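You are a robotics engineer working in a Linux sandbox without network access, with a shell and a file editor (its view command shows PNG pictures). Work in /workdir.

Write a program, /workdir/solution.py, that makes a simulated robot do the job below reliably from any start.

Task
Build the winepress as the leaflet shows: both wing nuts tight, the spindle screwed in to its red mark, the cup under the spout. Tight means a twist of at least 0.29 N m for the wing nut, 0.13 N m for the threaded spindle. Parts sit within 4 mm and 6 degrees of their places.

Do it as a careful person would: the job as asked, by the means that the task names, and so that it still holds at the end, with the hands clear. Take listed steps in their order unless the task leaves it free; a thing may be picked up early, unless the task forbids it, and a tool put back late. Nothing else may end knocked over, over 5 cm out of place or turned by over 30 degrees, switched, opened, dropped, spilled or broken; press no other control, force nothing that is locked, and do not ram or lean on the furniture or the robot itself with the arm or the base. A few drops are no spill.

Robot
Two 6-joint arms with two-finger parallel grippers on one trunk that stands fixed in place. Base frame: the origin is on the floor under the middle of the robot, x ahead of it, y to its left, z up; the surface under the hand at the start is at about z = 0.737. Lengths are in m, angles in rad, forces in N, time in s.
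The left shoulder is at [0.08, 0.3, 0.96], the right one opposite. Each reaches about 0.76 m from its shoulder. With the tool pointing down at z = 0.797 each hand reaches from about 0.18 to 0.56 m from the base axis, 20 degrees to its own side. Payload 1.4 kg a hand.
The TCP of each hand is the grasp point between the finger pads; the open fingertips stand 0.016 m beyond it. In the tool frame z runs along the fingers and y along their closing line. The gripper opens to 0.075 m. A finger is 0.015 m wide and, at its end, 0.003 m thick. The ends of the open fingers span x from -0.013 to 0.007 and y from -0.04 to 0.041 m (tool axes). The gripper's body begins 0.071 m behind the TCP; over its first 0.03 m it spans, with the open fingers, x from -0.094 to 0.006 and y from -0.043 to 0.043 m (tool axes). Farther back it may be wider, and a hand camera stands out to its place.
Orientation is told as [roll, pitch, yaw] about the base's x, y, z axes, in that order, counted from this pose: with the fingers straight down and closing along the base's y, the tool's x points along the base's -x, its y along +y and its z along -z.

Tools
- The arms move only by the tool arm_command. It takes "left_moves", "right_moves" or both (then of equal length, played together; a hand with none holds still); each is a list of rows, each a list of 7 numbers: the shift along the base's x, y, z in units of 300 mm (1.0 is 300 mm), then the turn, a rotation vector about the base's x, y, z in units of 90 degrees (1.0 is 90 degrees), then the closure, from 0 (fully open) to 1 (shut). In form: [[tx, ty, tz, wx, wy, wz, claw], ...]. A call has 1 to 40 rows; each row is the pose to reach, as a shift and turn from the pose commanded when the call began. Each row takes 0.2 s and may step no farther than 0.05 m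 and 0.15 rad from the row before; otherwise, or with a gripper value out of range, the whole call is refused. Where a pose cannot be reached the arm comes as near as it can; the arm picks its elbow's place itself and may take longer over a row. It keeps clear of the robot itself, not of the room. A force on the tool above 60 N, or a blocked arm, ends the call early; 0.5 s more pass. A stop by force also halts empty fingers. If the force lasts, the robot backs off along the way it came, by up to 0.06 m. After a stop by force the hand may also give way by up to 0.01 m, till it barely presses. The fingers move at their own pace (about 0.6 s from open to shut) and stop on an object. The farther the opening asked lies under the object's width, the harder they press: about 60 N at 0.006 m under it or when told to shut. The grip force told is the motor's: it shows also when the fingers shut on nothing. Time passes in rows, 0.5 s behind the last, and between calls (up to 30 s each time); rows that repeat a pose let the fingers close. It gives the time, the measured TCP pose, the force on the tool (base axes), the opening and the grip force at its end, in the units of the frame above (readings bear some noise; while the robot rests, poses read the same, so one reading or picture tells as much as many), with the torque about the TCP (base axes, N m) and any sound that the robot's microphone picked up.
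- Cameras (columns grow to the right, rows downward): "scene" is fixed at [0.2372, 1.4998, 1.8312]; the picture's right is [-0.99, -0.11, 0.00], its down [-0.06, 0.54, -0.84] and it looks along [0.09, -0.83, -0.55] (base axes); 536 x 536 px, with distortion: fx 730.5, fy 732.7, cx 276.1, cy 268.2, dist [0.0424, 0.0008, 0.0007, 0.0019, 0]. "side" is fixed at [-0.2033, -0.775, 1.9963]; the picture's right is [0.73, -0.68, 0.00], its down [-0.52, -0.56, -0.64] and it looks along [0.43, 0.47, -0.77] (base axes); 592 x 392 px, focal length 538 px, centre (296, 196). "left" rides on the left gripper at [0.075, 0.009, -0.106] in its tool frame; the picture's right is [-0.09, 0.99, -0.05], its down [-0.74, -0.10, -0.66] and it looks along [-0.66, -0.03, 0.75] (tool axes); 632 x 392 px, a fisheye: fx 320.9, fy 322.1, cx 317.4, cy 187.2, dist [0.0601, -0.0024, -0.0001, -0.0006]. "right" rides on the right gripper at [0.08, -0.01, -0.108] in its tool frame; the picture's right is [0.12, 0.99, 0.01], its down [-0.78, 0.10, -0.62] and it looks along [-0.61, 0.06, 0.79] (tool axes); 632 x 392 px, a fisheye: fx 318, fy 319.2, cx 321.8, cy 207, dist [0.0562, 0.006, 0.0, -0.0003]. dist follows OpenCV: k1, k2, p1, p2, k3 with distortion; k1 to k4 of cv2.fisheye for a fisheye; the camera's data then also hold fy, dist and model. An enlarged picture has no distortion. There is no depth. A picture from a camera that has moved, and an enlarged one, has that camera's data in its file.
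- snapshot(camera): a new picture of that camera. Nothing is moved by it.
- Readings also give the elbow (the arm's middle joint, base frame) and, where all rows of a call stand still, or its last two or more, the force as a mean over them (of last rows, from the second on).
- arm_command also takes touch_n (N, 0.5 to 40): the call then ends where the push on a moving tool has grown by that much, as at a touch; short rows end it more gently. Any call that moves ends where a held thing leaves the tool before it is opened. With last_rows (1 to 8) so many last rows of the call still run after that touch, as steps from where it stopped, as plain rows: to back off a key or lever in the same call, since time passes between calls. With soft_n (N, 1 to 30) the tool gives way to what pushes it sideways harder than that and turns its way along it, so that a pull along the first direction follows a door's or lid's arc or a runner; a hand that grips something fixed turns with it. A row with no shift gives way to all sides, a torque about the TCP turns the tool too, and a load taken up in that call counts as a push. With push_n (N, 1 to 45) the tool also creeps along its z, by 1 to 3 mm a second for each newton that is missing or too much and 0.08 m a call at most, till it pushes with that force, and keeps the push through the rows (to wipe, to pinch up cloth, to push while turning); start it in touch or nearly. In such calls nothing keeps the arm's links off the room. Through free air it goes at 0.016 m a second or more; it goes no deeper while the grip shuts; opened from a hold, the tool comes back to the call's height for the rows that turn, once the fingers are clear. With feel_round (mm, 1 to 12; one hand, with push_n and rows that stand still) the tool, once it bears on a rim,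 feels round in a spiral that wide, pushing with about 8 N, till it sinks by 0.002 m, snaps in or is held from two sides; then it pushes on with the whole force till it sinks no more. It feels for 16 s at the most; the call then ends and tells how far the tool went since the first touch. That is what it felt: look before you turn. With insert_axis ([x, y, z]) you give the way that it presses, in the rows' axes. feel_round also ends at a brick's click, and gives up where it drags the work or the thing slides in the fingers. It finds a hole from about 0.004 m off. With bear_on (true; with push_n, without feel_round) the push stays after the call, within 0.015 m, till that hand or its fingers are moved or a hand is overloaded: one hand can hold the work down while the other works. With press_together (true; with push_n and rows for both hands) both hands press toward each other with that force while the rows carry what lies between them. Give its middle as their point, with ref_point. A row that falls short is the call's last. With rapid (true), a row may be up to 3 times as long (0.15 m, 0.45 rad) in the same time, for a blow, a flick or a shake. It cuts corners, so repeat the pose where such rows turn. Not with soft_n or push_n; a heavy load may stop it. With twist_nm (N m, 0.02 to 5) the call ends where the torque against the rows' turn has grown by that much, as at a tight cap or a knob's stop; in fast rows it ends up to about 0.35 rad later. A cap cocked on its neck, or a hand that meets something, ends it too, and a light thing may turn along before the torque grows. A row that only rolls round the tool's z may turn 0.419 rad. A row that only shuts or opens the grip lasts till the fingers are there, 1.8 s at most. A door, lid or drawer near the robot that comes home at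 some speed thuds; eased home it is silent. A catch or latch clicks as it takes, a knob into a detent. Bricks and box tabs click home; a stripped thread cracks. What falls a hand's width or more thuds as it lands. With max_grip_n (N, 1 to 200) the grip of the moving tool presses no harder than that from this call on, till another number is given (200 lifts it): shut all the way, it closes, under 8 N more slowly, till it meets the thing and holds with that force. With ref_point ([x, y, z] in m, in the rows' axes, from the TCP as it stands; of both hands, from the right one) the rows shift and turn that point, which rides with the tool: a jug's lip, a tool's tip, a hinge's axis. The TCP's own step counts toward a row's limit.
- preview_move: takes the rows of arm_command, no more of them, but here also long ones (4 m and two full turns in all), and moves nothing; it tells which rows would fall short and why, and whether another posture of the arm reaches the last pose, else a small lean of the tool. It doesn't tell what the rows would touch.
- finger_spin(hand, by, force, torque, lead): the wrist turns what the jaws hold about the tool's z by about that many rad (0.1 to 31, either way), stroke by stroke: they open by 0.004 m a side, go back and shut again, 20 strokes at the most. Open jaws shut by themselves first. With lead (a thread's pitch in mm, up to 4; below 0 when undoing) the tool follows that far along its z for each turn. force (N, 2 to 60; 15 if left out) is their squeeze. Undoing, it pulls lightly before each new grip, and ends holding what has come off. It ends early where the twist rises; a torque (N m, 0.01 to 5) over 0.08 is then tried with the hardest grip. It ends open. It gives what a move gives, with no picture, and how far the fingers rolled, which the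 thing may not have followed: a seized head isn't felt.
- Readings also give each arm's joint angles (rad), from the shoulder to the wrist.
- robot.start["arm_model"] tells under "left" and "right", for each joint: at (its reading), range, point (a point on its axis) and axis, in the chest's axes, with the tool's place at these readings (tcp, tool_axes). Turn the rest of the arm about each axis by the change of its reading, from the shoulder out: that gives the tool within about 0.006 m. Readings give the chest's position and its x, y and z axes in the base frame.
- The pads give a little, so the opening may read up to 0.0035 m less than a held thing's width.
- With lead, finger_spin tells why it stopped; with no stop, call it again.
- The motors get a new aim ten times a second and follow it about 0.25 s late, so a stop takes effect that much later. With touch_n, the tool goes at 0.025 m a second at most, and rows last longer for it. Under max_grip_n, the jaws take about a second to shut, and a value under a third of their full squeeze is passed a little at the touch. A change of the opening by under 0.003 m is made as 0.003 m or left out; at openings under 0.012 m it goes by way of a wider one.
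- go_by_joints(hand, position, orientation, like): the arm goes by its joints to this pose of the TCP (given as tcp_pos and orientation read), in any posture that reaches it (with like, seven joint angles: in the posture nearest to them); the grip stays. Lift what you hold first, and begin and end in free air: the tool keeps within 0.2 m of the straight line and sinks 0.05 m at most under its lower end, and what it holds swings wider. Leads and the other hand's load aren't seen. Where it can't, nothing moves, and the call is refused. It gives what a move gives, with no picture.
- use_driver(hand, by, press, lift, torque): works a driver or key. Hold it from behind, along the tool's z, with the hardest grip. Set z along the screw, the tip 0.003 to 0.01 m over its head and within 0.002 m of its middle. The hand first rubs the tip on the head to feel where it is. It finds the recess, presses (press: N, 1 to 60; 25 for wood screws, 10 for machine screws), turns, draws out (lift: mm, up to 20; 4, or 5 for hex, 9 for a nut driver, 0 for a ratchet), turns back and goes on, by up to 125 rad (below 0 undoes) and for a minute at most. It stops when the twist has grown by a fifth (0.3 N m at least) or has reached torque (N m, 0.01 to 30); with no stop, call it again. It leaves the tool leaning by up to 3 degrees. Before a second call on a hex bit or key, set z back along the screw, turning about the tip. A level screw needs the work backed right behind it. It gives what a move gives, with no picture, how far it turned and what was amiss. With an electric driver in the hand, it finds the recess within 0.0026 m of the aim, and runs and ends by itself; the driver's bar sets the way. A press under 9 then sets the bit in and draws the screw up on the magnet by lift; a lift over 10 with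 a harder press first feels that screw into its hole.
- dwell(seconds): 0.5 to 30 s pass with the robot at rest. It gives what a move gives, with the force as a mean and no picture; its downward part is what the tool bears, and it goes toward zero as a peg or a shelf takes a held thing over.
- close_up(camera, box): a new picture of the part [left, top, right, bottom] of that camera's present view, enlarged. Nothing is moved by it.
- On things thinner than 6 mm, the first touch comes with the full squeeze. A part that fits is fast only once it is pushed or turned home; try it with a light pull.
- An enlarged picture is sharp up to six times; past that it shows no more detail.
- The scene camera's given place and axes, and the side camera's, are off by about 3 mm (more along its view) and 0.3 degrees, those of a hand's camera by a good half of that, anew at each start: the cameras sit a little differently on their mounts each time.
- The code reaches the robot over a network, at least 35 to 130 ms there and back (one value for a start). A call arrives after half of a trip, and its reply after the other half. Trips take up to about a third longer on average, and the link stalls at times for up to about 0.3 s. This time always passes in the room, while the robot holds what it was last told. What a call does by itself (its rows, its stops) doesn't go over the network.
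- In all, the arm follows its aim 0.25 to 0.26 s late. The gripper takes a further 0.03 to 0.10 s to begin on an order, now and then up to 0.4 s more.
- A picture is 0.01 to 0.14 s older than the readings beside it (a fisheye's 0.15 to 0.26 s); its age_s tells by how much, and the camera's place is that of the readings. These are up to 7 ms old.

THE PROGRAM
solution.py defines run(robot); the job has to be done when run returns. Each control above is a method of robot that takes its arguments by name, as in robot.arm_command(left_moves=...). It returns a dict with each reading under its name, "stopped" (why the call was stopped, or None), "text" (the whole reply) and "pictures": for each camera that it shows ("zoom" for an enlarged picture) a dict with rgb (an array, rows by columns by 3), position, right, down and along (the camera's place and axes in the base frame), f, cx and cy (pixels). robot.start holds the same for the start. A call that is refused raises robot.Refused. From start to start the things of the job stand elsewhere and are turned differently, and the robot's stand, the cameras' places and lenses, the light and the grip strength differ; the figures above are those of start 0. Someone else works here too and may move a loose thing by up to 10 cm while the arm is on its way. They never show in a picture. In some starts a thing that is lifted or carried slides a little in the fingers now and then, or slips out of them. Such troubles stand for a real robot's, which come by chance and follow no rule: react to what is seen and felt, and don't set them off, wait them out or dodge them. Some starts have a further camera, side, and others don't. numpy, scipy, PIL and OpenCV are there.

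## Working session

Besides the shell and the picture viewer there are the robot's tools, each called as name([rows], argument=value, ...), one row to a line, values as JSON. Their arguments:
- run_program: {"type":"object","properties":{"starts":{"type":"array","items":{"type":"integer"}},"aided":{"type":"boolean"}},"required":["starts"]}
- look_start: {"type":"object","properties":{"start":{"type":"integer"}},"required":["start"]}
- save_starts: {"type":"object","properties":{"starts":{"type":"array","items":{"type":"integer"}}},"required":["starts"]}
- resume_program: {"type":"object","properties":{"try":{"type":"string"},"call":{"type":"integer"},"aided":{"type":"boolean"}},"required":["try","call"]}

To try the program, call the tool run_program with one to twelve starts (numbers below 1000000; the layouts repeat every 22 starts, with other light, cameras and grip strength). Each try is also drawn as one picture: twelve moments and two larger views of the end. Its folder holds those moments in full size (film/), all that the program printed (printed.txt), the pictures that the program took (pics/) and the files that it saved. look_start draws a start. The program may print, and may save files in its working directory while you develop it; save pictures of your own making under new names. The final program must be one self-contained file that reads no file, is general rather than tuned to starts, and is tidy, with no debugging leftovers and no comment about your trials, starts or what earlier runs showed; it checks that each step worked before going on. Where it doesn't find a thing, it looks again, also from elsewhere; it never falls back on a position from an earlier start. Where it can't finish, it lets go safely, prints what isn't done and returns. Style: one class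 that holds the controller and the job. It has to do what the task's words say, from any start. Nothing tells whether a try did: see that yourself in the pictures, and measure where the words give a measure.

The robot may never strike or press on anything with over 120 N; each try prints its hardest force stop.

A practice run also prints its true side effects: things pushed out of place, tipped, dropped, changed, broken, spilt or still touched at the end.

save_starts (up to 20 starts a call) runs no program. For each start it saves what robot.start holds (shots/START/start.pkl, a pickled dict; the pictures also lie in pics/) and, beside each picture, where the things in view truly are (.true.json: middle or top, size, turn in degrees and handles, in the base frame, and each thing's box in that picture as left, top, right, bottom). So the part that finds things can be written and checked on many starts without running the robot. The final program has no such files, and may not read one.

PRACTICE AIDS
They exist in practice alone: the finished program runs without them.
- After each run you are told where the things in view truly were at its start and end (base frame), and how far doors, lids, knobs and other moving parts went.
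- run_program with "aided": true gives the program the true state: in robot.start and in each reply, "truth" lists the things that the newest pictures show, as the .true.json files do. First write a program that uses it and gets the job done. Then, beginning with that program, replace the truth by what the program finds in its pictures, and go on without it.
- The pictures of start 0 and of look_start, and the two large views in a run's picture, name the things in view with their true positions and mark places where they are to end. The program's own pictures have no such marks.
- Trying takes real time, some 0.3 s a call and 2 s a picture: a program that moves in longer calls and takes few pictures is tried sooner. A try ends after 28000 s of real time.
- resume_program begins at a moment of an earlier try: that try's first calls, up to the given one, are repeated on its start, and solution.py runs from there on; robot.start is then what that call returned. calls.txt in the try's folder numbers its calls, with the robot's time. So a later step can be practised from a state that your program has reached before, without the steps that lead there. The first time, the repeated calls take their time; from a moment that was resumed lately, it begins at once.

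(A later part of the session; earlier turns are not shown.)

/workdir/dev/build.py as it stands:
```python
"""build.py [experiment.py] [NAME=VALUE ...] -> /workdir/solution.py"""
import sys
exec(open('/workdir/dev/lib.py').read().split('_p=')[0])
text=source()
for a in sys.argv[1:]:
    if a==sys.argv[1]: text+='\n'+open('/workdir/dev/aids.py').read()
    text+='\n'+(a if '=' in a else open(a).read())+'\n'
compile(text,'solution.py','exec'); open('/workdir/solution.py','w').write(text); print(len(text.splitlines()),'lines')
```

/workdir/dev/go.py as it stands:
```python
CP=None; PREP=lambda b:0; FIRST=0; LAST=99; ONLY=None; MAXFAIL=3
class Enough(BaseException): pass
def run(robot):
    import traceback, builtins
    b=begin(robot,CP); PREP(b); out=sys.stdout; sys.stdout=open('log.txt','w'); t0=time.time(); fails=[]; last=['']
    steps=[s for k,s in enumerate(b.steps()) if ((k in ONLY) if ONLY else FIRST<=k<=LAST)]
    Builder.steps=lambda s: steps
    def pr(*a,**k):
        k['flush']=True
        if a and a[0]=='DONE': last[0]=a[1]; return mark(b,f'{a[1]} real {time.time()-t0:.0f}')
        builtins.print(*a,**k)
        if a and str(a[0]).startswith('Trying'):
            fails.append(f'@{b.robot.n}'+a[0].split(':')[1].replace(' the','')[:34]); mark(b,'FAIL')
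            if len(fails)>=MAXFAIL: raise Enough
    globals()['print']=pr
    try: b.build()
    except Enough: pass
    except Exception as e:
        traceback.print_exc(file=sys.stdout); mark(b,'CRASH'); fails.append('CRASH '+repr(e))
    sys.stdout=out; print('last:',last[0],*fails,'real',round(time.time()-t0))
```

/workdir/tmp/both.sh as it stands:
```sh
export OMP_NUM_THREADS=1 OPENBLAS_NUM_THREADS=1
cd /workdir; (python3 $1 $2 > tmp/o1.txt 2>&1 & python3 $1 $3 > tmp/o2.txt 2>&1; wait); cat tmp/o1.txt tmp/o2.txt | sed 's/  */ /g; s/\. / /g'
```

```bash
cd /workdir && cat src/00_head.py src/90_job.py; cat dev/aids.py; sed -n 1,25p dev/lib.py
```

```text
"""Builds the winepress."""
import collections
import contextlib
import dataclasses
import functools
import itertools
import math

import cv2
import numpy as np
from numpy.linalg import norm
from scipy.linalg import block_diag
from scipy.spatial.transform import Rotation

PI, DEG, MM = math.pi, math.pi / 180, 1e-3
UP = np.array([0.0, 0.0, 1.0])

# Typical colours of the materials; None where it depends on what lies behind.
COLOURS = {"unknown": None, "steel": (140, 137, 125), "green": (122, 143, 109), "red": (140, 50, 46),
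           "mark": (200, 70, 45), "beech": (175, 140, 92), "rack": (160, 124, 74), "board": (140, 110, 70),
           "cream": (197, 192, 172), "enamel": (120, 119, 109), "brass": (150, 120, 38), "black": (58, 57, 55),
           "paper": (206, 202, 190), "dark": (62, 61, 57)}
PAINT = {name: index for index, name in enumerate(COLOURS)}
    # ------------------------------------------------------------ the job

    def install(self, parts, *path):
        """Puts one of the parts into the press along a path of frames, unless one sits there already; returns that part."""
        seat = path[-1]
        part = next((part for part in parts if self.sits(part, seat, 3.2 + 4 * self.daring)), None)
        if not part:
            move, path = self.retake(parts[0], path) or (self.fetch(parts, path), path)
            self.put(move.arm, [Body("gate", None, gate.local @ move.end, gate.parent) for gate in path])
            part = move.part
        part.attach(self.press)
        if part.name not in THREADS:
            play = np.array([1, 1, 0, 0, 0, 1]) * (part.name not in ("beam", "stave"))
            part.local = inv(self.press.pose) @ nudged(seat.pose, play * self.misplacement(part, seat))
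        return part

    def fitted(self, name):
        return [part for part in self.named(name) if part.parent is self.press]

    def set_foot_ring(self):
        path = [self.press.spot(0, 0, z, PI / 2) for z in (STUD_TOP, CONE_TOP, TRAY_TOP)]
        path[0].local = path[0].local @ turn(x=-5 * DEG)  # with its far side raised, it is easier to reach over the studs
        self.install(self.loose("foot ring"), *path)

    def slots(self):
        """The mouth and the floor of each slot of the foot ring, the far ones first."""
        return [[foot.spot(*slot_frame(k)[:2, 3], z, k * 36 * DEG) for z in (FOOT_HEIGHT, SLOT_FLOOR)]
                for foot in self.fitted("foot ring") for k in (5, 4, 6, 3, 7, 2, 8, 1, 9, 0)]

    def set_stave(self, number):
        """Fills a slot; if that takes a grip for which the rack leaves no room, by way of a nearer slot."""
        slot, *others = self.slots()[number:]
        if self.standing_in(slot):
            return
        parked = [stave for other in others for stave in self.standing_in(other)]
        staves = parked if len(parked) == 1 else self.loose("stave")
        ends = self.ways_to_seat(staves[0], slot)
        least, relay = self.plan(staves, ends).strain, None
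        for other in others * bool(least > 3.5 and not parked):
            onward = self.ways_to_lift(staves[0], other[1].pose, ends)
            if onward:
                strain = (min(onward[way][0] + ends[way][0] for way in onward)
                          + self.plan(staves, self.ways_to_seat(staves[0], other)).strain)
                least, relay = (strain, other) if strain < least else (least, relay)
        self.install([self.install(staves, *relay)] if relay else staves, *slot)

    def standing_in(self, slot):
        """The stave in a slot, as a list; it is taken to stand square there."""
        staves = [stave for stave in self.named("stave") if norm(stave.middle - slot[1].point(stave.shape.middle)) < 0.006]
        for stave in staves:
            stave.parent, stave.local = self.press, inv(self.press.pose) @ slot[1].pose
        return staves

    def set_top_ring(self):
        self.install(self.loose("top ring"), *[self.press.spot(0, 0, z, PI / 2) for z in (STAVE_TOP, STAVE_TOP - GROOVE)])

    def set_plate(self):
        """Lowers the plate through both rings, and sees whether it has pushed the upper one aside."""
        top, foot = self.fitted("top ring")[0], self.fitted("foot ring")[0]
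        self.install(self.loose("plate"), top.spot(0, 0, TOP_HEIGHT), foot.spot(0, 0, FOOT_HEIGHT), self.press.spot(0, 0, TRAY_TOP, PI / 2))
        self.inspect(self.arms[0], {top: level_spread(top, 1.5, 0.3, 0.05)})

    def set_beam(self):
        self.install(self.loose("beam"), *[self.press.spot(0, 0, z, PI / 2) for z in (STUD_TOP, SHOULDER)])

    def set_screw(self, name, y, top, taken, home):
        """Starts a threaded part, unless it is on its thread already, and screws it home."""
        top, taken, home = [self.press.spot(0, y, z) for z in (top, taken, home)]
        started = [part for part in self.named(name) if part.parent in (None, self.press) and self.on_thread(part, top)]
        part = started[0] if started else self.install(self.loose(name), top, taken)
        if part not in self.tight:
            self.tighten(part, home)

    def set_nut(self, side):
        self.set_screw("wing nut", side * POST_Y, STUD_TOP, STUD_TOP - 6, SHOULDER + BEAM_HEIGHT)

    def set_spindle(self):
        bush = SHOULDER + BUSH_TOP
        self.set_screw("spindle", 0, bush, bush - 10, bush - RED_MARK)

    def set_cup(self):
        self.install(self.loose("cup"), *[self.press.spot(x, 0, BOARD_TOP) for x in (CUP_X - 24, CUP_X)])

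    def mind_top_ring(self):
        """Sees from above whether the top ring has been nudged aside since it was set, and if so sets it right."""
        top = self.fitted("top ring")[0]
        for arm in self.arms:
            self.rest(arm, -0.2)
            self.get_bearings(arm)
        self.inspect(self.arms[0], {top: level_spread(top, 3, 0.3, 0.5)}, 0.008)
        self.set_top_ring()

    def steps(self):
        return [("find the parts", self.survey), ("set the foot ring", self.set_foot_ring),
                *[(f"set stave {k + 1}", functools.partial(self.set_stave, k)) for k in range(10)],
                ("look over the staves", self.survey), ("set the top ring", self.set_top_ring),
                ("set the plate", self.set_plate), ("keep the top ring centred", self.set_top_ring), ("set the beam", self.set_beam),
                ("tighten the left wing nut", lambda: self.set_nut(1)), ("tighten the right wing nut", lambda: self.set_nut(-1)),
                ("screw in the spindle", self.set_spindle), ("set the cup", self.set_cup),
                ("keep the top ring centred", self.mind_top_ring), ("look over the finished press", self.survey)]

    def withdraw(self):
        """Lays down what a hand holds, and takes both hands clear."""
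        for arm in sorted(self.arms, key=lambda arm: (bool(arm.held), arm.hand.at[2])):
            self.mishaps[arm, arm.grip] += 1
            if arm.held:
                self.lay_aside(arm)
            elif arm.grips or arm.squeeze > 3:
                self.open(arm, arm.opening + 0.014)
            self.rest(arm, 0.4)
            if not arm.held:
                arm.grip = None
                arm.anchor()

    def build(self):
        """Takes the steps in their order; after a setback it withdraws, looks over the table and tries again."""
        steps, number, setbacks, upset = self.steps(), 0, collections.Counter(), False
        while number < len(steps) and setbacks[number] < 8:
            what, step = steps[number]
            try:
                if upset:
                    self.withdraw()
                    if step != self.survey:
                        self.survey()
                step()
                self.note("DONE", what)
                number, upset, self.daring = number + 1, False, 0.0
            except Exception as trouble:  # whatever went wrong, a held part has to be laid down safely
                print(f"Trying to {what}: {trouble}.")
                if not isinstance(trouble, Failed): __import__("traceback").print_exc(file=__import__("sys").stdout)  # dev
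                setbacks[number] += 1
                number, upset = (1, False) if isinstance(trouble, Undone) else (number, True)
        if steps[number:]:
            with contextlib.suppress(Failed, self.robot.Refused):
                self.withdraw()
            print("Not done: " + ", ".join(what for what, _ in steps[number:]) + ".")


def run(robot):
    Builder(robot).build()
import pickle, json, time, sys, os, glob as _g
from PIL import Image
np.set_printoptions(precision=2,suppress=True,linewidth=170)
def draw(view,outlines,sc=1):
    im=cv2.resize(view.picture['rgb'],None,fx=sc,fy=sc,interpolation=cv2.INTER_CUBIC)
    for o in outlines:
        if o.view is not view or not len(o): continue
        uv=(view.project(o.body.point(o.local))+0.5)*sc-0.5
        for k,u in enumerate(uv):
            c=(255,255,0) if o.match is None else ((0,255,255) if o.match[k]>0.4 else (255,0,255))
            if np.abs(u).max()<9000: cv2.circle(im,(int(u[0]*16),int(u[1]*16)),6,c,-1,cv2.LINE_AA,4)
    return im
def tile(ims,nc,f='/workdir/tmp/m1.png'):
    H=max(i.shape[0] for i in ims); W=max(i.shape[1] for i in ims); nr=(len(ims)+nc-1)//nc
    o=np.zeros((H*nr,W*nc,3),np.uint8)
    for k,im in enumerate(ims): o[(k//nc)*H:(k//nc)*H+im.shape[0],(k%nc)*W:(k%nc)*W+im.shape[1]]=im
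    Image.fromarray(o).save(f)
def truth(i):
    seen={}
    for f in _g.glob(f'/workdir/shots/{i}/pics/*.true.json'):
        for t in json.load(open(f))['things']: seen[(t['name'],tuple(t['centre']))]=t
    return list(seen.values())
def tw(t): return np.r_[t[:3]/MM,t[3:]/DEG].round(1)
Builder.note=lambda s,*a,**k: print(*a,flush=True,**k)
class Fake:
    def __init__(s,start): s.start=start
def survey_of(i):
    log=pickle.load(open(sorted(_g.glob(f'/workdir/runs/00[89]_start{i}/survey.pkl'))[-1],'rb'))
    b=Builder(Fake(log['start'])); A={a.name:a for a in b.arms}
    return b,[(A[n],View(p,Body('h',gripper_shape(4),read),A[n].mount)) for n,read,p in log['shots']],log
def true_scale(i):
    t={x['name']:x for x in truth(i)}
    return t['cross beam']['size'][0]/0.216, t['slotted foot ring']['foot_top_z'][0]
NAMES={'slotted foot ring':'foot ring','beech stave':'stave','grooved top ring':'top ring','pressing plate':'plate','cross beam':'beam','juice cup':'cup','wing nut':'wing nut'}
def true_world(i):
    sc,z=true_scale(i); out=[]
    for t in truth(i):
        n=NAMES[t['name']]
        if n!='wing nut': out.append(Body(n,SHAPES[n],pose((*t['centre'][:2],z+(n=='stave')*0.006*sc))@turn(z=t['yaw']*DEG),scale=sc*MM))
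    return out
import io
class _P(pickle.Pickler):
    def persistent_id(s,o):
        if isinstance(o,Shape):
            return next((('S',n) for n,x in SHAPES.items() if x is o),None)
        if isinstance(o,type) and o.__name__ in('Body','Arm','Shape','Solid','View','Grasp','Outline','Plan'): return ('C',o.__name__)
class _U(pickle.Unpickler):
    def persistent_load(s,k): return SHAPES[k[1]] if k[0]=='S' else globals()[k[1]]
def dumps(o): f=io.BytesIO(); _P(f).dump(o); return f.getvalue()
def loads(d): return _U(io.BytesIO(d)).load()
def dump(b): return dumps({k:v for k,v in b.__dict__.items() if k!='robot'})
def restore(f,robot=None,cls=None):
    cls=cls or Builder; b=cls.__new__(cls); b.__dict__.update(loads(pickle.load(open(f,'rb')))); b.robot=robot
    for k,v in dict(misses=[],surveys=1,mishaps=collections.Counter(),tight=[],daring=0.0).items(): b.__dict__.setdefault(k,v)
    for a in b.arms:
        a.__dict__.pop("socket",None); a.__dict__.setdefault("squeeze",0); a.limits[4]=(-1.35,1.35)
        if a.aim.ndim==2:
            a.aim=a.inverse(a.aim); a.lead=np.zeros(6); a.droop=np.array([0,-6,22,-21,0,0])*1e-3; a.command=a.forward(a.aim-a.droop)
    return b
def why(b,arm,T,opening,ignore=()):
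    q=arm.solve(T); B=arm.balls(q,opening); w=np.clip(0.15*norm(B[:,:3]-T[:3,3],axis=1),0.004,0.02); g=b.gaps(B,ignore); k=np.argmin(g/w)
    body=min([x for x in b.scene+[b.trunk] if x not in ignore],key=lambda x:x.distance(B[k:k+1,:3])[0])
    return f"slack {arm.slack(q):.2f} gap {g[k]*1e3:.1f}/{w[k]*1e3:.0f} ball {(carry(inv(T),B[k,:3])*1e3).round()} {body.name}"
class _P(pickle.Pickler):
    def persistent_id(s,o):
        if isinstance(o,Shape): return next((('S',n) for n,x in SHAPES.items() if x is o),None)
        if isinstance(o,type) and o.__name__ in('Body','Arm','Shape','Solid','View','Grip','Outline'): return ('C',o.__name__)
class Counting:
    """dev proxy: counts calls"""
    def __init__(s,robot,n=0): s.r=robot; s.n=n; s.start=robot.start; s.Refused=robot.Refused; s.last=robot.start
    def __getattr__(s,k):
        f=getattr(s.r,k)
        def g(**a):
            s.n+=1; r=f(**a)
            if 'clock' in r: s.last=r
            odd=[l.replace('; the commanded pose is now the measured one','; =m') for l in r['text'].split('\n') if l and not l.startswith(('stops so far','clock','left_','right_','chest','left joints','right joints'))]
            if odd and k not in('snapshot','close_up'): print(f'  [{s.n}',*odd,end=']\n')
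            return r
        return g
def mark(b,label):
    pickle.dump(dump(b),open(f'cp_{b.robot.n}.pkl','wb')); print(f'## {label}: call {b.robot.n} t={b.robot.last.get("clock")}',flush=True)
def begin(robot,cp=None):
    if not cp: return Builder(Counting(robot))
    run,n=cp; return restore(_g.glob(f'/workdir/runs/{run}*/cp_{n}.pkl')[0],Counting(robot,n))
_look=Builder.look
QUIET=False
def _look2(s,views,doubts,marks=(),reach=0.005,sure=0.45):
    h0=[a.hand.pose for a in s.arms]; p0=[p.local for p in doubts]
    r=_look(s,views,doubts,marks,reach,sure); n=getattr(s.robot,'n',0); o=s.__dict__.pop('outlines')
    if not QUIET: print(f'  look{n}',*[f'{a.name[0]}{tw(offset(h,a.hand.pose))}' for a,h in zip(s.arms,h0) if views[0].carrier is a.hand],*[f'{p.name[:4]}{tw(offset(q,p.local))}' for p,q in zip(doubts,p0)],*['%d/%d'%t for t in s.tries])
    tile([draw(v,o) for v in views],len(views),f'look{n}.jpg')
    return r
Builder.look=_look2
def tw(t): return '['+' '.join(f'{x:.1f}' for x in t[:3]/MM)+'|'+' '.join(f'{x:.1f}' for x in t[3:]/DEG)+']'
def pic(run,n):
    f=_g.glob(f'/workdir/runs/{run}*/pics/{n:03d}_*.png')[0]; p=json.load(open(f[:-3]+'json')); p['rgb']=np.array(Image.open(f).convert('RGB')); return p
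def cp(run,n): return restore(_g.glob(f'/workdir/runs/{run}*/cp_{n}.pkl')[0])
def plot(series,W=1250,H=130,lim=None,label=''):
    im=np.full((H,W,3),255,np.uint8); lo,hi=lim or (min(np.min(s) for s in series),max(np.max(s) for s in series))
    Y=lambda y:(H-4-(np.asarray(y)-lo)/(hi-lo+1e-9)*(H-8)); cv2.line(im,(0,int(Y(0))),(W,int(Y(0))),(200,200,200)); im[-1]=0
    for s,c in zip(series,((0,0,0),(255,0,0),(0,150,0),(0,0,255),(200,150,0))):
        P=np.c_[np.linspace(3,W-3,len(s)),Y(s)]; cv2.polylines(im,[(P*16).astype(np.int32)],False,c,1,cv2.LINE_AA,4)
    cv2.putText(im,f'{label} {lo:.1f}..{hi:.1f}',(2,10),0,0.35,(0,0,0)); return im
def resync(b,n):
    b.robot.n=n
    for a in b.arms:
        a.update(b.robot.start); a.aim=a.joints; a.command=a.forward(a.aim+a.lead-a.droop)
def topview(b,extra=(),px=420):
    X,Y=np.meshgrid(np.linspace(.95,.15,int(.8*px)),np.linspace(.65,-.7,int(1.35*px)),indexing='ij'); P=np.c_[X.ravel(),Y.ravel(),0*X.ravel()+.75]; e=np.array([.5,0,20.])
    d,c,n=cast(b.scene+[b.trunk]+list(extra),e,unit(P-e)); C=np.array([x or (255,255,255) for x in COLOURS.values()],np.uint8)
    return C[c].reshape(*X.shape,3)
def who(b,arm,q,only=None):
    load = None if arm.held is None else arm.held.skin(arm.held.local)
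    B=arm.balls(q,arm.opening,load); bodies=only or [x for x in b.scene+[b.trunk] if x is not arm.held]
    G=np.array([x.distance(B[:,:3],0.2)-B[:,3] for x in bodies]); i,k=np.unravel_index(G.argmin(),G.shape)
    return f'{G.min()*1e3:.0f} ball{k}{(B[k]*1e3).round().astype(int).tolist()} {bodies[i].name} other {b.other(arm).apart(B)*1e3-40:.0f}'
class _P(pickle.Pickler):
    def persistent_id(s,o):
        if isinstance(o,Shape): return next((('S',n) for n,x in SHAPES.items() if x is o),None)
        if isinstance(o,View): return ('V',{k:v for k,v in o.picture.items() if k!='rgb'},o.picture['rgb'].shape,o.carrier,o.mount)
        if isinstance(o,type) and o.__name__ in('Body','Arm','Shape','Solid','View','Grip','Outline','Move'): return ('C',o.__name__)
class _U(pickle.Unpickler):
    def persistent_load(s,k):
        if k[0]=='V':
            p=dict(k[1]); p['rgb']=np.array(Image.open(p['file']).convert('RGB')) if 'file' in p else np.zeros(k[2],np.uint8); return View(p,k[3],k[4])
        return SHAPES.get(k[1]) if k[0]=='S' else globals()[k[1]]
_ga=Counting.__getattr__
def _ga2(s,k):
    g=_ga(s,k)
    def h(**a):
        r=g(**a)
        for p in (r.get('pictures') or {}).values():
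            os.makedirs('rec',exist_ok=True); p['file']=os.path.abspath(f'rec/p{s.n}.png'); cv2.imwrite(p['file'],p['rgb'][...,::-1],[cv2.IMWRITE_PNG_COMPRESSION,1])
        if r.get('pictures') and r.get('truth'): s.__dict__['true']=r['truth']
        return r
    return h
Counting.__getattr__=_ga2
def recorded(name):
    f=getattr(Builder,name)
    def g(s,*a,**k):
        if not isinstance(s.robot,Counting): return f(s,*a,**k)
        n0=s.robot.n; d=dumps(({k:v for k,v in s.__dict__.items() if k!='robot'},a,k)); shots=[]; sh=Builder.shoot
        def shoot(*x,**y): v=sh(s,*x,**y); shots.append({k:v for k,v in v.picture.items() if k!='rgb'}); return v
        s.shoot=shoot
        try: return f(s,*a,**k)
        finally:
            del s.shoot; os.makedirs('rec',exist_ok=True); pickle.dump((d,shots,s.robot.__dict__.get('true')),open(f'rec/{name}{s.robot.n}.pkl','wb'))
    setattr(Builder,name,g)
for _n in ('inspect','sight','get_bearings'): recorded(_n)
def replay(f):
    """-> builder (whose shoot gives the recorded pictures), args, kwargs, truth"""
    d,shots,true=pickle.load(open(f,'rb')); st,a,k=loads(d); b=Builder.__new__(Builder); b.daring=0.0; b.__dict__.update(st); b.robot=None; it=iter(shots*9)
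    def shoot(arm,*x,**y): p=dict(next(it)); p['rgb']=np.array(Image.open(p['file']).convert('RGB')); return View(p,arm.hand,arm.mount)
    if 'inspect' in f and isinstance(a[1],Body): a=a[:1]+a[2:]
    b.shoot=shoot; return b,a,k,true

def rezero(b):
    for a in b.arms: a.droop=np.array([0,-5,18,-18,0,0])*1e-3; a.aim=a.joints; a.command=a.forward(a.aim+a.lead-a.droop)
def views_of(i):
    d,V=pickle.load(open(f'/workdir/state/views{i}.pkl','rb')); b=Builder.__new__(Builder); b.__dict__.update(loads(d)); b.robot=None
    return b,[View(p,Body('hand',gripper_shape(4),l),m) for p,l,m in V]
def chartpic(c,layer=1):
    M=np.linalg.inv(np.array([[1,0.4,0.12],[-1,0.4,0.12],[0,-0.8,0.12]])); im=np.clip(np.exp((c.tones[layer]+TONES[PAINT['green']])@M)-10,0,255)
    return (im*(0.45+0.55*(c.open&(c.known[0,...,0]>.3)))[...,None]).astype(np.uint8)[::-1,::-1].copy()
import glob as _g, pickle, json, time, sys, os
def source():
    out=''
    for f in sorted(_g.glob('/workdir/src/[0-9]*.py')):
        t=open(f).read().rstrip('\n')+'\n'
        out+=('' if not out else '\n' if t.startswith('    ') else '\n\n')+t
    return out
_p=f'/workdir/tmp/all_{os.getpid()%8}.py'; open(_p,'w').write(source()); exec(compile(source(),_p,'exec'))
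exec(compile(open('/workdir/dev/aids.py').read(),'/workdir/dev/aids.py','exec'))
```

```bash
cd /workdir && rm -rf runs/05[0-3]_*/pics runs/04*/pics && du -sh runs && python3 dev/build.py dev/go.py MAXFAIL=10 && cp -r src tmp/src_054 && timeout 300 bash tmp/both.sh dev/sim.py "3" "14" | uniq | head
```

```text
2.2G	runs
2683 lines
3 790 calls; worst gap -8.5 after set the beam lay_down 44s
14 747 calls; worst gap -6.9 after set the beam lay_down 38s
```

run_program(starts=[124,73,74,88,99,69,71,72])

```text
start 124: the program ran to its end; ended at 1482 s after 990 calls; force stops 0; side effects: none; picture: runs/054_start124/film.png
truly, at the start (base frame, m): slotted foot ring middle [0.743, -0.318, 0.749], turned -99.0 degrees; beech stave middle [0.409, 0.316, 0.783], turned -179.0 degrees; beech stave middle [0.41, 0.272, 0.783], turned -179.0 degrees; beech stave middle [0.411, 0.228, 0.783], turned -179.0 degrees; beech stave middle [0.412, 0.185, 0.783], turned 3.0 degrees; beech stave middle [0.413, 0.141, 0.783], turned -179.0 degrees; beech stave middle [0.467, 0.318, 0.783], turned -179.0 degrees; beech stave middle [0.468, 0.274, 0.783], turned -179.0 degrees; beech stave middle [0.469, 0.23, 0.783], turned -179.0 degrees; beech stave middle [0.47, 0.186, 0.783], turned -179.0 degrees; beech stave middle [0.471, 0.142, 0.783], turned -179.0 degrees; grooved top ring middle [0.66, 0.094, 0.748], turned 96.0 degrees; pressing plate middle [0.632, 0.297, 0.769], turned 87.0 degrees; cross beam middle [0.383, -0.402, 0.752], turned -11.0 degrees; juice cup middle [0.429, -0.349, 0.761], turned 64.0 degrees; wing nut middle [0.297, -0.252, 0.747], turned -134.0 degrees
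truly, at the end (base frame, m): slotted foot ring middle [0.542, -0.121, 0.809], turned -96.0 degrees; beech stave middle [0.487, -0.115, 0.841], turned 84.0 degrees; beech stave middle [0.502, -0.084, 0.841], turned 48.0 degrees; beech stave middle [0.589, -0.094, 0.841], turned 119.0 degrees; beech stave middle [0.553, -0.175, 0.841], turned 11.0 degrees; beech stave middle [0.596, -0.128, 0.841], turned 83.0 degrees; beech stave middle [0.531, -0.068, 0.841], turned -168.0 degrees; beech stave middle [0.519, -0.171, 0.841], turned 156.0 degrees; beech stave middle [0.494, -0.148, 0.841], turned 120.0 degrees; beech stave middle [0.564, -0.072, 0.841], turned 156.0 degrees; beech stave middle [0.582, -0.158, 0.841], turned -133.0 degrees; grooved top ring middle [0.542, -0.121, 0.876], turned 84.0 degrees; pressing plate middle [0.543, -0.122, 0.83], turned 52.0 degrees; cross beam middle [0.383, -0.402, 0.752], turned -11.0 degrees; juice cup middle [0.429, -0.349, 0.761], turned 64.0 degrees; wing nut middle [0.297, -0.252, 0.747], turned -134.0 degrees
last: set the top ring @803 plate does not sit in its place. @832 plate is not where it was. @861 plate is not where it was. @887 no way to take plate to its place @913 no way to take plate to its place @939 no way to take plate to its place @964 no way to take plate to its place @989 no way to take plate to its place real 2648

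start 73: the program ran to its end; ended at 2603 s after 1937 calls; force stops 0; side effects: none; picture: runs/054_start73/film.png
truly, at the start (base frame, m): slotted foot ring middle [0.698, -0.131, 0.752], turned 116.0 degrees; beech stave middle [0.378, 0.499, 0.786], turned -171.0 degrees; beech stave middle [0.385, 0.454, 0.786], turned -171.0 degrees; beech stave middle [0.392, 0.41, 0.786], turned -171.0 degrees; beech stave middle [0.399, 0.365, 0.786], turned -171.0 degrees; beech stave middle [0.407, 0.321, 0.786], turned -171.0 degrees; beech stave middle [0.437, 0.508, 0.786], turned -171.0 degrees; beech stave middle [0.445, 0.464, 0.786], turned -171.0 degrees; beech stave middle [0.452, 0.419, 0.786], turned -171.0 degrees; beech stave middle [0.459, 0.375, 0.786], turned -171.0 degrees; beech stave middle [0.466, 0.33, 0.786], turned -171.0 degrees; grooved top ring middle [0.65, 0.408, 0.751], turned 103.0 degrees; pressing plate middle [0.417, 0.664, 0.773], turned -32.0 degrees; cross beam middle [0.486, -0.137, 0.755], turned 80.0 degrees; juice cup middle [0.369, 0.053, 0.764], turned -137.0 degrees; wing nut middle [0.399, -0.241, 0.75], turned -24.0 degrees
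truly, at the end (base frame, m): slotted foot ring middle [0.55, 0.121, 0.814], turned 95.0 degrees; beech stave middle [0.599, 0.092, 0.846], turned 59.0 degrees; beech stave middle [0.494, 0.116, 0.846], turned 94.0 degrees; beech stave middle [0.502, 0.15, 0.846], turned -122.0 degrees; beech stave middle [0.508, 0.084, 0.846], turned 131.0 degrees; beech stave middle [0.529, 0.173, 0.846], turned -157.0 degrees; beech stave middle [0.606, 0.126, 0.846], turned 95.0 degrees; beech stave middle [0.572, 0.069, 0.846], turned -157.0 degrees; beech stave middle [0.563, 0.175, 0.846], turned 166.0 degrees; beech stave middle [0.538, 0.066, 0.846], turned 167.0 degrees; beech stave middle [0.593, 0.158, 0.846], turned 131.0 degrees; grooved top ring middle [0.55, 0.122, 0.882], turned 68.0 degrees; pressing plate middle [0.55, 0.12, 0.835], turned -111.0 degrees; cross beam middle [0.55, 0.121, 0.942], turned 95.0 degrees; juice cup middle [0.429, 0.111, 0.776], turned -100.0 degrees; wing nut middle [0.557, 0.03, 0.955], turned -105.0 degrees
last: look over the finished press @29 foot ring has been moved. @1050 wing nut is not properly between  real 3138

start 74: the program ran to its end; ended at 2213 s after 1427 calls; force stops 0; side effects: none; picture: runs/054_start74/film.png
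truly, at the start (base frame, m): slotted foot ring middle [0.75, -0.341, 0.743], turned 86.0 degrees; beech stave middle [0.405, 0.436, 0.78], turned 177.0 degrees; beech stave middle [0.403, 0.388, 0.78], turned 177.0 degrees; beech stave middle [0.401, 0.34, 0.78], turned 177.0 degrees; beech stave middle [0.399, 0.292, 0.78], turned 177.0 degrees; beech stave middle [0.396, 0.244, 0.78], turned 178.0 degrees; beech stave middle [0.469, 0.433, 0.78], turned 177.0 degrees; beech stave middle [0.467, 0.385, 0.78], turned 177.0 degrees; beech stave middle [0.465, 0.337, 0.78], turned 177.0 degrees; beech stave middle [0.463, 0.289, 0.78], turned 177.0 degrees; beech stave middle [0.46, 0.241, 0.78], turned 177.0 degrees; grooved top ring middle [0.719, 0.282, 0.742], turned -173.0 degrees; pressing plate middle [0.598, 0.447, 0.765], turned 42.0 degrees; cross beam middle [0.528, -0.212, 0.746], turned -176.0 degrees; juice cup middle [0.387, 0.021, 0.756], turned 98.0 degrees; wing nut middle [0.466, -0.47, 0.74], turned -131.0 degrees
truly, at the end (base frame, m): slotted foot ring middle [0.602, 0.026, 0.809], turned 93.0 degrees; beech stave middle [0.553, 0.058, 0.844], turned 57.0 degrees; beech stave middle [0.652, -0.007, 0.844], turned 57.0 degrees; beech stave middle [0.543, 0.023, 0.844], turned 92.0 degrees; beech stave middle [0.649, 0.063, 0.844], turned 129.0 degrees; beech stave middle [0.662, 0.029, 0.844], turned 92.0 degrees; beech stave middle [0.618, 0.083, 0.844], turned 165.0 degrees; beech stave middle [0.556, -0.012, 0.844], turned 130.0 degrees; beech stave middle [0.587, -0.032, 0.844], turned 166.0 degrees; beech stave middle [0.624, -0.03, 0.844], turned -158.0 degrees; beech stave middle [0.581, 0.081, 0.844], turned -159.0 degrees;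 grooved top ring middle [0.603, 0.026, 0.882], turned 166.0 degrees; pressing plate middle [0.604, 0.027, 0.832], turned 2.0 degrees; cross beam middle [0.603, 0.027, 0.946], turned -87.0 degrees; juice cup middle [0.387, 0.021, 0.756], turned 98.0 degrees; wing nut middle [0.597, 0.125, 0.96], turned -152.0 degrees
last: tighten the left wing nut @66 right hand meets something. @1225 wing nut is not where it was. @1268 wing nut slipped out of fingers. @1294 wing nut is out of reach. @1320 wing nut is out of reach. @1345 wing nut is out of reach. @1385 wing nut slipped out of fingers. @1424 wing nut sits askew in fingers. @1426 wing nut slipped out of fingers. real 2923

start 88: the program ran to its end; ended at 2449 s after 1808 calls; force stops 0; side effects: none; picture: runs/054_start88/film.png
truly, at the start (base frame, m): slotted foot ring middle [0.61, -0.369, 0.746], turned -87.0 degrees; beech stave middle [0.31, 0.303, 0.78], turned -175.0 degrees; beech stave middle [0.314, 0.259, 0.78], turned -175.0 degrees; beech stave middle [0.318, 0.215, 0.78], turned -175.0 degrees; beech stave middle [0.321, 0.171, 0.78], turned -175.0 degrees; beech stave middle [0.325, 0.127, 0.78], turned -175.0 degrees; beech stave middle [0.368, 0.308, 0.78], turned -175.0 degrees; beech stave middle [0.372, 0.264, 0.78], turned -175.0 degrees; beech stave middle [0.376, 0.22, 0.78], turned -174.0 degrees; beech stave middle [0.38, 0.176, 0.78], turned -178.0 degrees; beech stave middle [0.384, 0.133, 0.78], turned -175.0 degrees; grooved top ring middle [0.509, 0.173, 0.745], turned 171.0 degrees; pressing plate middle [0.529, 0.411, 0.767], turned 93.0 degrees; cross beam middle [0.527, -0.538, 0.749], turned -176.0 degrees; juice cup middle [0.664, -0.101, 0.758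], turned 17.0 degrees; wing nut middle [0.377, -0.396, 0.744], turned -101.0 degrees
truly, at the end (base frame, m): slotted foot ring middle [0.522, -0.055, 0.807], turned -87.0 degrees; beech stave middle [0.467, -0.058, 0.839], turned 93.0 degrees; beech stave middle [0.476, -0.025, 0.839], turned 57.0 degrees; beech stave middle [0.502, -0.003, 0.839], turned -159.0 degrees; beech stave middle [0.48, -0.09, 0.839], turned 129.0 degrees; beech stave middle [0.577, -0.052, 0.839], turned 94.0 degrees; beech stave middle [0.508, -0.108, 0.839], turned 165.0 degrees; beech stave middle [0.536, -0.002, 0.839], turned 165.0 degrees; beech stave middle [0.565, -0.02, 0.839], turned 130.0 degrees; beech stave middle [0.542, -0.106, 0.839], turned -159.0 degrees; beech stave middle [0.568, -0.085, 0.839], turned -122.0 degrees; grooved top ring middle [0.521, -0.055, 0.873], turned 150.0 degrees; pressing plate middle [0.521, -0.054, 0.827], turned 34.0 degrees; cross beam middle [0.522, -0.055, 0.932], turned -87.0 degrees; juice cup middle [0.403, -0.061, 0.77], turned -9.0 degrees; wing nut middle [0.517, 0.035, 0.945], turned 35.0 degrees
last: look over the finished press real 2988

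start 99: the program ran to its end; ended at 2545 s after 1830 calls; force stops 0; side effects: none; picture: runs/054_start99/film.png
truly, at the start (base frame, m): slotted foot ring middle [0.686, -0.266, 0.756], turned 14.0 degrees; beech stave middle [0.329, 0.3, 0.79], turned -174.0 degrees; beech stave middle [0.334, 0.256, 0.79], turned -174.0 degrees; beech stave middle [0.338, 0.211, 0.79], turned 6.0 degrees; beech stave middle [0.343, 0.167, 0.79], turned -174.0 degrees; beech stave middle [0.348, 0.123, 0.79], turned -174.0 degrees; beech stave middle [0.388, 0.306, 0.79], turned -174.0 degrees; beech stave middle [0.393, 0.262, 0.79], turned -174.0 degrees; beech stave middle [0.397, 0.217, 0.79], turned -174.0 degrees; beech stave middle [0.402, 0.173, 0.79], turned -174.0 degrees; beech stave middle [0.406, 0.129, 0.79], turned -174.0 degrees; grooved top ring middle [0.587, 0.188, 0.755], turned -30.0 degrees; pressing plate middle [0.513, 0.397, 0.776], turned -95.0 degrees; cross beam middle [0.611, -0.477, 0.759], turned -166.0 degrees; juice cup middle [0.317, -0.001, 0.768], turned 72.0 degrees; wing nut middle [0.352, -0.109, 0.754], turned -83.0 degrees
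truly, at the end (base frame, m): slotted foot ring middle [0.539, -0.081, 0.817], turned 94.0 degrees; beech stave middle [0.484, -0.085, 0.849], turned 94.0 degrees; beech stave middle [0.492, -0.052, 0.849], turned 58.0 degrees; beech stave middle [0.497, -0.117, 0.849], turned -50.0 degrees; beech stave middle [0.581, -0.045, 0.849], turned 130.0 degrees; beech stave middle [0.594, -0.076, 0.849], turned 94.0 degrees; beech stave middle [0.518, -0.03, 0.849], turned -158.0 degrees; beech stave middle [0.526, -0.134, 0.849], turned 166.0 degrees; beech stave middle [0.552, -0.027, 0.849], turned 166.0 degrees; beech stave middle [0.56, -0.131, 0.849], turned -157.0 degrees; beech stave middle [0.586, -0.11, 0.849], turned -122.0 degrees; grooved top ring middle [0.538, -0.08, 0.884], turned -37.0 degrees; pressing plate middle [0.541, -0.081, 0.838], turned -155.0 degrees; cross beam middle [0.539, -0.08, 0.943], turned -85.0 degrees; juice cup middle [0.418, -0.088, 0.779], turned 4.0 degrees; wing nut middle [0.531, 0.01, 0.956], turned 173.0 degrees
last: look over the finished press real 3187

start 69: the program ran to its end; ended at 2013 s after 1283 calls; force stops 0; side effects: winepress nut0 was turned back after it was tightened; picture: runs/054_start69/film.png
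truly, at the start (base frame, m): slotted foot ring middle [0.616, 0.14, 0.752], turned 35.0 degrees; beech stave middle [0.42, 0.254, 0.787], turned 175.0 degrees; beech stave middle [0.417, 0.209, 0.787], turned 175.0 degrees; beech stave middle [0.413, 0.163, 0.787], turned 175.0 degrees; beech stave middle [0.409, 0.117, 0.787], turned 175.0 degrees; beech stave middle [0.406, 0.072, 0.787], turned 175.0 degrees; beech stave middle [0.481, 0.249, 0.787], turned 175.0 degrees; beech stave middle [0.477, 0.204, 0.787], turned 175.0 degrees; beech stave middle [0.474, 0.158, 0.787], turned 175.0 degrees; beech stave middle [0.47, 0.113, 0.787], turned 175.0 degrees; beech stave middle [0.466, 0.067, 0.787], turned 175.0 degrees; grooved top ring middle [0.755, -0.305, 0.751], turned 64.0 degrees; pressing plate middle [0.546, 0.353, 0.774], turned 78.0 degrees; cross beam middle [0.508, -0.377, 0.755], turned 94.0 degrees; juice cup middle [0.582, -0.275, 0.765], turned -69.0 degrees; wing nut middle [0.382, -0.555, 0.75], turned -117.0 degrees
truly, at the end (base frame, m): slotted foot ring middle [0.608, -0.105, 0.815], turned 90.0 degrees; beech stave middle [0.562, -0.071, 0.848], turned 54.0 degrees; beech stave middle [0.59, -0.051, 0.848], turned -162.0 degrees; beech stave middle [0.664, -0.105, 0.848], turned 90.0 degrees; beech stave middle [0.653, -0.138, 0.848], turned 54.0 degrees; beech stave middle [0.626, -0.159, 0.848], turned -163.0 degrees; beech stave middle [0.562, -0.139, 0.848], turned 126.0 degrees; beech stave middle [0.59, -0.16, 0.848], turned 161.0 degrees; beech stave middle [0.654, -0.072, 0.848], turned 126.0 degrees; beech stave middle [0.626, -0.051, 0.848], turned 163.0 degrees; beech stave middle [0.55, -0.105, 0.848], turned -90.0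 degrees; grooved top ring middle [0.608, -0.106, 0.884], turned 40.0 degrees; pressing plate middle [0.607, -0.104, 0.837], turned 17.0 degrees; cross beam middle [0.608, -0.103, 0.945], turned 90.0 degrees; juice cup middle [0.582, -0.275, 0.765], turned -69.0 degrees; wing nut middle [0.607, -0.011, 0.968], turned 132.0 degrees
last: set the beam @56 foot ring slipped out of fingers. @85 foot ring is not where it was. @446 stave does not go into its place. @1048 right hand meets something. @1050 wing nut slipped out of fingers. @1167 wing nut slipped out of fingers. @1197 wing nut is not seen from nearby. @1227 wing nut is not seen from nearby. @1253 no wing nut is found. @1283 wing nut is not seen from nearby. real 3103

start 71: the program ran to its end; ended at 1966 s after 1280 calls; force stops 0; side effects: winepress nut0 on the floor; picture: runs/054_start71/film.png
truly, at the start (base frame, m): slotted foot ring middle [0.649, 0.254, 0.739], turned 109.0 degrees; beech stave middle [0.438, 0.356, 0.774], turned -166.0 degrees; beech stave middle [0.449, 0.312, 0.774], turned -166.0 degrees; beech stave middle [0.46, 0.268, 0.774], turned -166.0 degrees; beech stave middle [0.471, 0.224, 0.774], turned -166.0 degrees; beech stave middle [0.481, 0.18, 0.774], turned -166.0 degrees; beech stave middle [0.497, 0.371, 0.774], turned -166.0 degrees; beech stave middle [0.508, 0.327, 0.774], turned -166.0 degrees; beech stave middle [0.519, 0.282, 0.774], turned -164.0 degrees; beech stave middle [0.529, 0.238, 0.774], turned -166.0 degrees; beech stave middle [0.54, 0.194, 0.774], turned -166.0 degrees; grooved top ring middle [0.58, -0.244, 0.738], turned 120.0 degrees; pressing plate middle [0.578, 0.479, 0.761], turned -42.0 degrees; cross beam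 middle [0.613, -0.385, 0.743], turned 18.0 degrees; juice cup middle [0.333, -0.107, 0.752], turned 146.0 degrees; wing nut middle [0.328, 0.062, 0.738], turned -149.0 degrees
truly, at the end (base frame, m): slotted foot ring middle [0.544, 0.005, 0.802], turned 90.0 degrees; beech stave middle [0.487, 0.005, 0.835], turned 90.0 degrees; beech stave middle [0.498, -0.028, 0.835], turned 126.0 degrees; beech stave middle [0.6, 0.005, 0.835], turned -89.0 degrees; beech stave middle [0.498, 0.038, 0.835], turned -125.0 degrees; beech stave middle [0.561, -0.048, 0.835], turned -162.0 degrees; beech stave middle [0.526, -0.049, 0.835], turned 162.0 degrees; beech stave middle [0.589, 0.039, 0.835], turned 125.0 degrees; beech stave middle [0.589, -0.028, 0.835], turned -126.0 degrees; beech stave middle [0.561, 0.059, 0.835], turned 162.0 degrees; beech stave middle [0.526, 0.059, 0.835], turned -162.0 degrees; grooved top ring middle [0.543, 0.004, 0.871], turned 155.0 degrees; pressing plate middle [0.544, 0.004, 0.823], turned -92.0 degrees; cross beam middle [0.544, 0.005, 0.931], turned 90.0 degrees; juice cup middle [0.333, -0.107, 0.752], turned 146.0 degrees; wing nut middle [0.307, -0.081, -0.002], turned 81.0 degrees
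last: tighten the left wing nut @720 wing nut slipped out of fingers. @1099 wing nut slipped out of fingers. @1125 no wing nut is found. @1151 no wing nut is found. @1176 no wing nut is found. @1202 no wing nut is found. @1228 no wing nut is found. @1254 no wing nut is found. @1279 no wing nut is found. real 2740

start 72: the program ran to its end; ended at 3276 s after 2281 calls; force stops 0; side effects: none; picture: runs/054_start72/film.png
truly, at the start (base frame, m): slotted foot ring middle [0.753, -0.347, 0.754], turned 43.0 degrees; beech stave middle [0.412, 0.364, 0.787], turned 173.0 degrees; beech stave middle [0.405, 0.32, 0.787], turned 172.0 degrees; beech stave middle [0.398, 0.276, 0.787], turned 171.0 degrees; beech stave middle [0.392, 0.233, 0.787], turned 173.0 degrees; beech stave middle [0.385, 0.189, 0.787], turned 171.0 degrees; beech stave middle [0.47, 0.355, 0.787], turned 171.0 degrees; beech stave middle [0.463, 0.311, 0.787], turned 171.0 degrees; beech stave middle [0.457, 0.267, 0.787], turned 174.0 degrees; beech stave middle [0.45, 0.224, 0.787], turned 171.0 degrees; beech stave middle [0.443, 0.18, 0.787], turned -6.0 degrees; grooved top ring middle [0.6, 0.183, 0.753], turned 24.0 degrees; pressing plate middle [0.609, 0.421, 0.774], turned -167.0 degrees; cross beam middle [0.553, -0.55, 0.756], turned 115.0 degrees; juice cup middle [0.403, -0.057, 0.765], turned -141.0 degrees; wing nut middle [0.44, -0.272, 0.751], turned 0.0 degrees
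truly, at the end (base frame, m): slotted foot ring middle [0.597, -0.069, 0.814], turned 93.0 degrees; beech stave middle [0.617, -0.12, 0.846], turned 19.0 degrees; beech stave middle [0.551, -0.038, 0.846], turned 57.0 degrees; beech stave middle [0.542, -0.071, 0.846], turned 93.0 degrees; beech stave middle [0.64, -0.034, 0.846], turned 129.0 degrees; beech stave middle [0.643, -0.099, 0.846], turned 57.0 degrees; beech stave middle [0.612, -0.016, 0.846], turned 165.0 degrees; beech stave middle [0.583, -0.122, 0.846], turned 165.0 degrees; beech stave middle [0.578, -0.017, 0.846], turned -158.0 degrees; beech stave middle [0.553, -0.103, 0.846], turned 129.0 degrees; beech stave middle [0.652, -0.066, 0.846], turned -87.0 degrees; grooved top ring middle [0.597, -0.069, 0.881], turned -53.0 degrees; pressing plate middle [0.596, -0.067, 0.835], turned 122.0 degrees; cross beam middle [0.596, -0.068, 0.94], turned 92.0 degrees; juice cup middle [0.478, -0.073, 0.777], turned -154.0 degrees; wing nut middle [0.592, 0.022, 0.953], turned 166.0 degrees
last: look over the finished press @898 right hand meets something. @900 wing nut slipped out of fingers. @1000 wing nut has turned in fingers. @1046 wing nut is not properly between  @1085 wing nut is not properly between  @1188 wing nut has turned in fingers. @1228 wing nut is not seen from nearby. real 4384
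```

```bash
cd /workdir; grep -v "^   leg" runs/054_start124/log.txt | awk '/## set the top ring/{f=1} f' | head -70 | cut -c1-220
```

```text
## set the top ring real 1284: call 736 t=921.5
plan plate 3.8 left 0 48 14; 4.3 left 0 48 1.5;
  look740 l[-1.5 -2.4 -0.6|0.5 -0.2 -0.2] plat[-1.2 0.5 -0.0|-0.1 -0.2 -0.2] 70/70
  look742 l[-0.4 0.1 -0.3|0.0 -0.0 -0.1] plat[1.1 -0.8 -0.0|0.0 -0.1 0.0] 64/65
closed 24.3 25.2 [0.2 -1.0 -0.5|0.4 0.0 0.1]
  look746 l[0.0 0.0 0.0|0.0 0.0 0.0] plat[-0.7 1.3 0.2|0.2 1.5 0.0] 66/66
in hand [-1.1 0.0 -0.1|0.2 1.5 0.2]
  look750 l[0.9 1.5 0.7|-0.6 0.1 0.3] plat[-0.0 0.2 -0.5|0.5 -1.4 -0.0] top [0.1 0.2 -0.0|-0.1 -0.0 -0.0] 58/57
line up [1.9 -4.3 -8.5|-1.3 1.0 -0.3]
  look756 l[-0.1 -1.3 -0.2|0.0 -0.0 0.2] plat[-0.2 -0.1 0.0|-0.1 0.1 -0.0] top [0.1 -0.2 -0.0|-0.1 -0.0 -0.0] 56/58
line up [1.4 1.4 1.4|-0.2 -0.4 0.6]
  look761 l[0.5 -1.1 0.3|0.1 0.1 0.0] plat[0.1 0.0 -0.1|-0.0 -0.1 0.0] top [-0.1 0.1 -0.0|-0.0 -0.0 0.0] 55/58
line up [0.1 1.0 0.5|0.2 -0.1 -0.0]
seek [0.6 -1.3 -5.4|-0.1 -0.0 -0.0] [-1.1  0.4 -1.5]
  look765 l[-0.3 0.8 -0.1|0.0 -0.0 0.0] plat[-0.0 -0.9 1.2|-0.8 0.8 0.0] foot[-0.1 -0.2 0.0|0.0 0.0 0.3] 55/56
line up [-1.4 0.7 -6.4|0.9 -0.6 0.3]
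  look771 l[1.9 2.2 1.1|-0.2 0.2 -0.2] plat[-0.1 0.2 -0.5|0.1 0.3 0.0] foot[0.0 0.1 0.0|0.0 -0.0 0.1] 47/55
line up [1.2 -2.4 4.3|-0.2 -0.6 -0.2]
  look778 l[0.3 -0.3 0.2|0.1 0.0 0.2] plat[0.5 0.1 0.0|-0.0 0.1 0.0] foot[0.1 -0.1 -0.0|0.0 0.0 -0.1] 54/57
line up [-1.1 -0.5 -1.4|0.1 0.1 -0.0]
  look784 l[-1.0 0.8 -0.3|-0.1 -0.1 -0.1] plat[0.8 -0.1 -0.0|-0.1 -0.5 -0.0] foot[-0.0 -0.0 -0.0|0.0 -0.0 0.0] 51/57
line up [-2.9 -0.1 -3.2|0.1 1.0 0.0]
  look790 l[0.2 0.7 -0.2|-0.0 0.1 -0.0] plat[-0.4 0.2 -0.1|0.0 0.6 0.0] foot[0.0 0.0 -0.0|0.0 -0.0 -0.0] 58/57
line up [0.7 -0.4 1.1|-0.0 -0.6 0.0]
  look793 l[-0.3 0.0 -0.2|0.1 -0.0 0.1] plat[0.2 0.1 -0.1|0.2 -0.4 -0.0] 62/57
seek [1.0 -0.2 -4.7|0.2 -0.5 -0.1] [ 0.4 -0.2  0.5]
  look796 l[1.1 -1.3 0.5|0.1 0.1 0.1] plat[0.3 0.3 -0.3|-0.1 -0.3 0.0] 65/57
line up [-0.6 0.3 1.5|0.0 0.2 -0.1]
  look799 l[-0.6 -0.8 -0.1|0.0 -0.1 0.0] plat[0.4 0.3 -0.1|0.3 -0.1 -0.0] 59/57
seat [1.0 0.2 13.2|0.5 -0.3 0.0]
  look803 l[-0.1 1.7 1.0|-0.1 0.1 -0.1] plat[1.8 -2.0 -0.6|2.2 -1.1 -0.1] 24/54 52/54
seat [2.8 -1.8 -0.6|2.7 -1.4 0.0]
Trying to set the plate: the plate does not sit in its place.
## FAIL: call 803 t=987.9
68 68 58 69 62 68 72 62 72 70 63 59 69 beam 1.43 0 [0.382, -0.403, 0.749]; plate 0.7 0.72 [0.319, -0.53, 0.765]; block 0.64 0.58 [0.423, -0.351, 0.764]; wing nut 1.5 0 [0.297, -0.253, 0.744]; wing nut 1.32 0.85 [0.394, -
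  look832 r[0.4 0.2 -0.3|-0.1 0.1 -0.0] plat[6.1 -2.4 -0.0|0.0 -0.0 3.5] 22/22 22/22 17/17
Trying to set the plate: the plate is not where it was.
## FAIL: call 832 t=1069.8
69 61 62 56 56 52 55 60 52 60 47 56 67 beam 1.38 0 [0.382, -0.402, 0.748]; plate 0.55 0.64 [0.319, -0.53, 0.765]; wing nut 1.47 0 [0.297, -0.252, 0.744]; wing nut 1.31 0.79 [0.394, -0.252, 0.743]; spindle 1.09 0.35 [0.60
  look861 r[-0.5 0.5 -0.2|-0.1 -0.1 0.1] plat[1.2 -2.2 -0.0|0.0 0.0 6.5] 22/22 23/23 21/21
Trying to set the plate: the plate is not where it was.
## FAIL: call 861 t=1143.4
68 62 55 55 56 53 57 61 53 54 45 56 68 beam 1.37 0 [0.383, -0.402, 0.748]; plate 0.83 0.59 [0.321, -0.504, 0.764]; block 0.57 0.52 [0.859, -0.749, 0.764]; wing nut 1.49 0 [0.297, -0.253, 0.744]; wing nut 1.31 0.84 [0.395
Trying to set the plate: no way to take the plate to its place.
## FAIL: call 887 t=1184.0
69 62 60 59 46 53 57 64 47 60 49 55 68 beam 1.41 0 [0.382, -0.403, 0.748]; plate 0.66 0.66 [0.326, -0.512, 0.764]; block 0.62 0.57 [0.424, -0.345, 0.764]; wing nut 1.5 0 [0.297, -0.253, 0.744]; wing nut 1.26 0.8 [0.394, 
Trying to set the plate: no way to take the plate to its place.
## FAIL: call 913 t=1250.9
71 62 57 63 44 53 61 55 50 57 48 59 68 beam 1.39 0 [0.382, -0.402, 0.749]; plate 0.6 0.66 [0.332, -0.503, 0.764]; block 0.6 0.58 [0.87, -0.751, 0.754]; wing nut 1.52 0 [0.297, -0.253, 0.744]; wing nut 1.32 0.77 [0.395, -
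Trying to set the plate: no way to take the plate to its place.
## FAIL: call 939 t=1318.4
67 64 61 57 42 53 71 54 57 59 47 55 68 beam 1.42 0 [0.382, -0.402, 0.748]; plate 0.61 0.72 [0.331, -0.5, 0.764]; block 0.62 0.6 [0.883, -0.759, 0.755]; wing nut 1.5 0 [0.296, -0.253, 0.744]; wing nut 1.24 0.77 [0.394, -0
Trying to set the plate: no way to take the plate to its place.
## FAIL: call 964 t=1384.7
70 58 52 63 46 55 56 56 47 57 50 55 67 beam 1.41 0 [0.382, -0.403, 0.748]; plate 0.71 0.73 [0.319, -0.488, 0.764]; block 0.59 0.55 [0.875, -0.746, 0.754]; wing nut 1.45 0 [0.297, -0.253, 0.744]; wing nut 1.31 0.78 [0.394
Trying to set the plate: no way to take the plate to its place.
## FAIL: call 989 t=1450.9
Not done: set the plate, keep the top ring centred, set the beam, tighten the left wing nut, tighten the right wing nut, screw in the spindle, set the cup, keep the top ring centred, look over the finished press.
```

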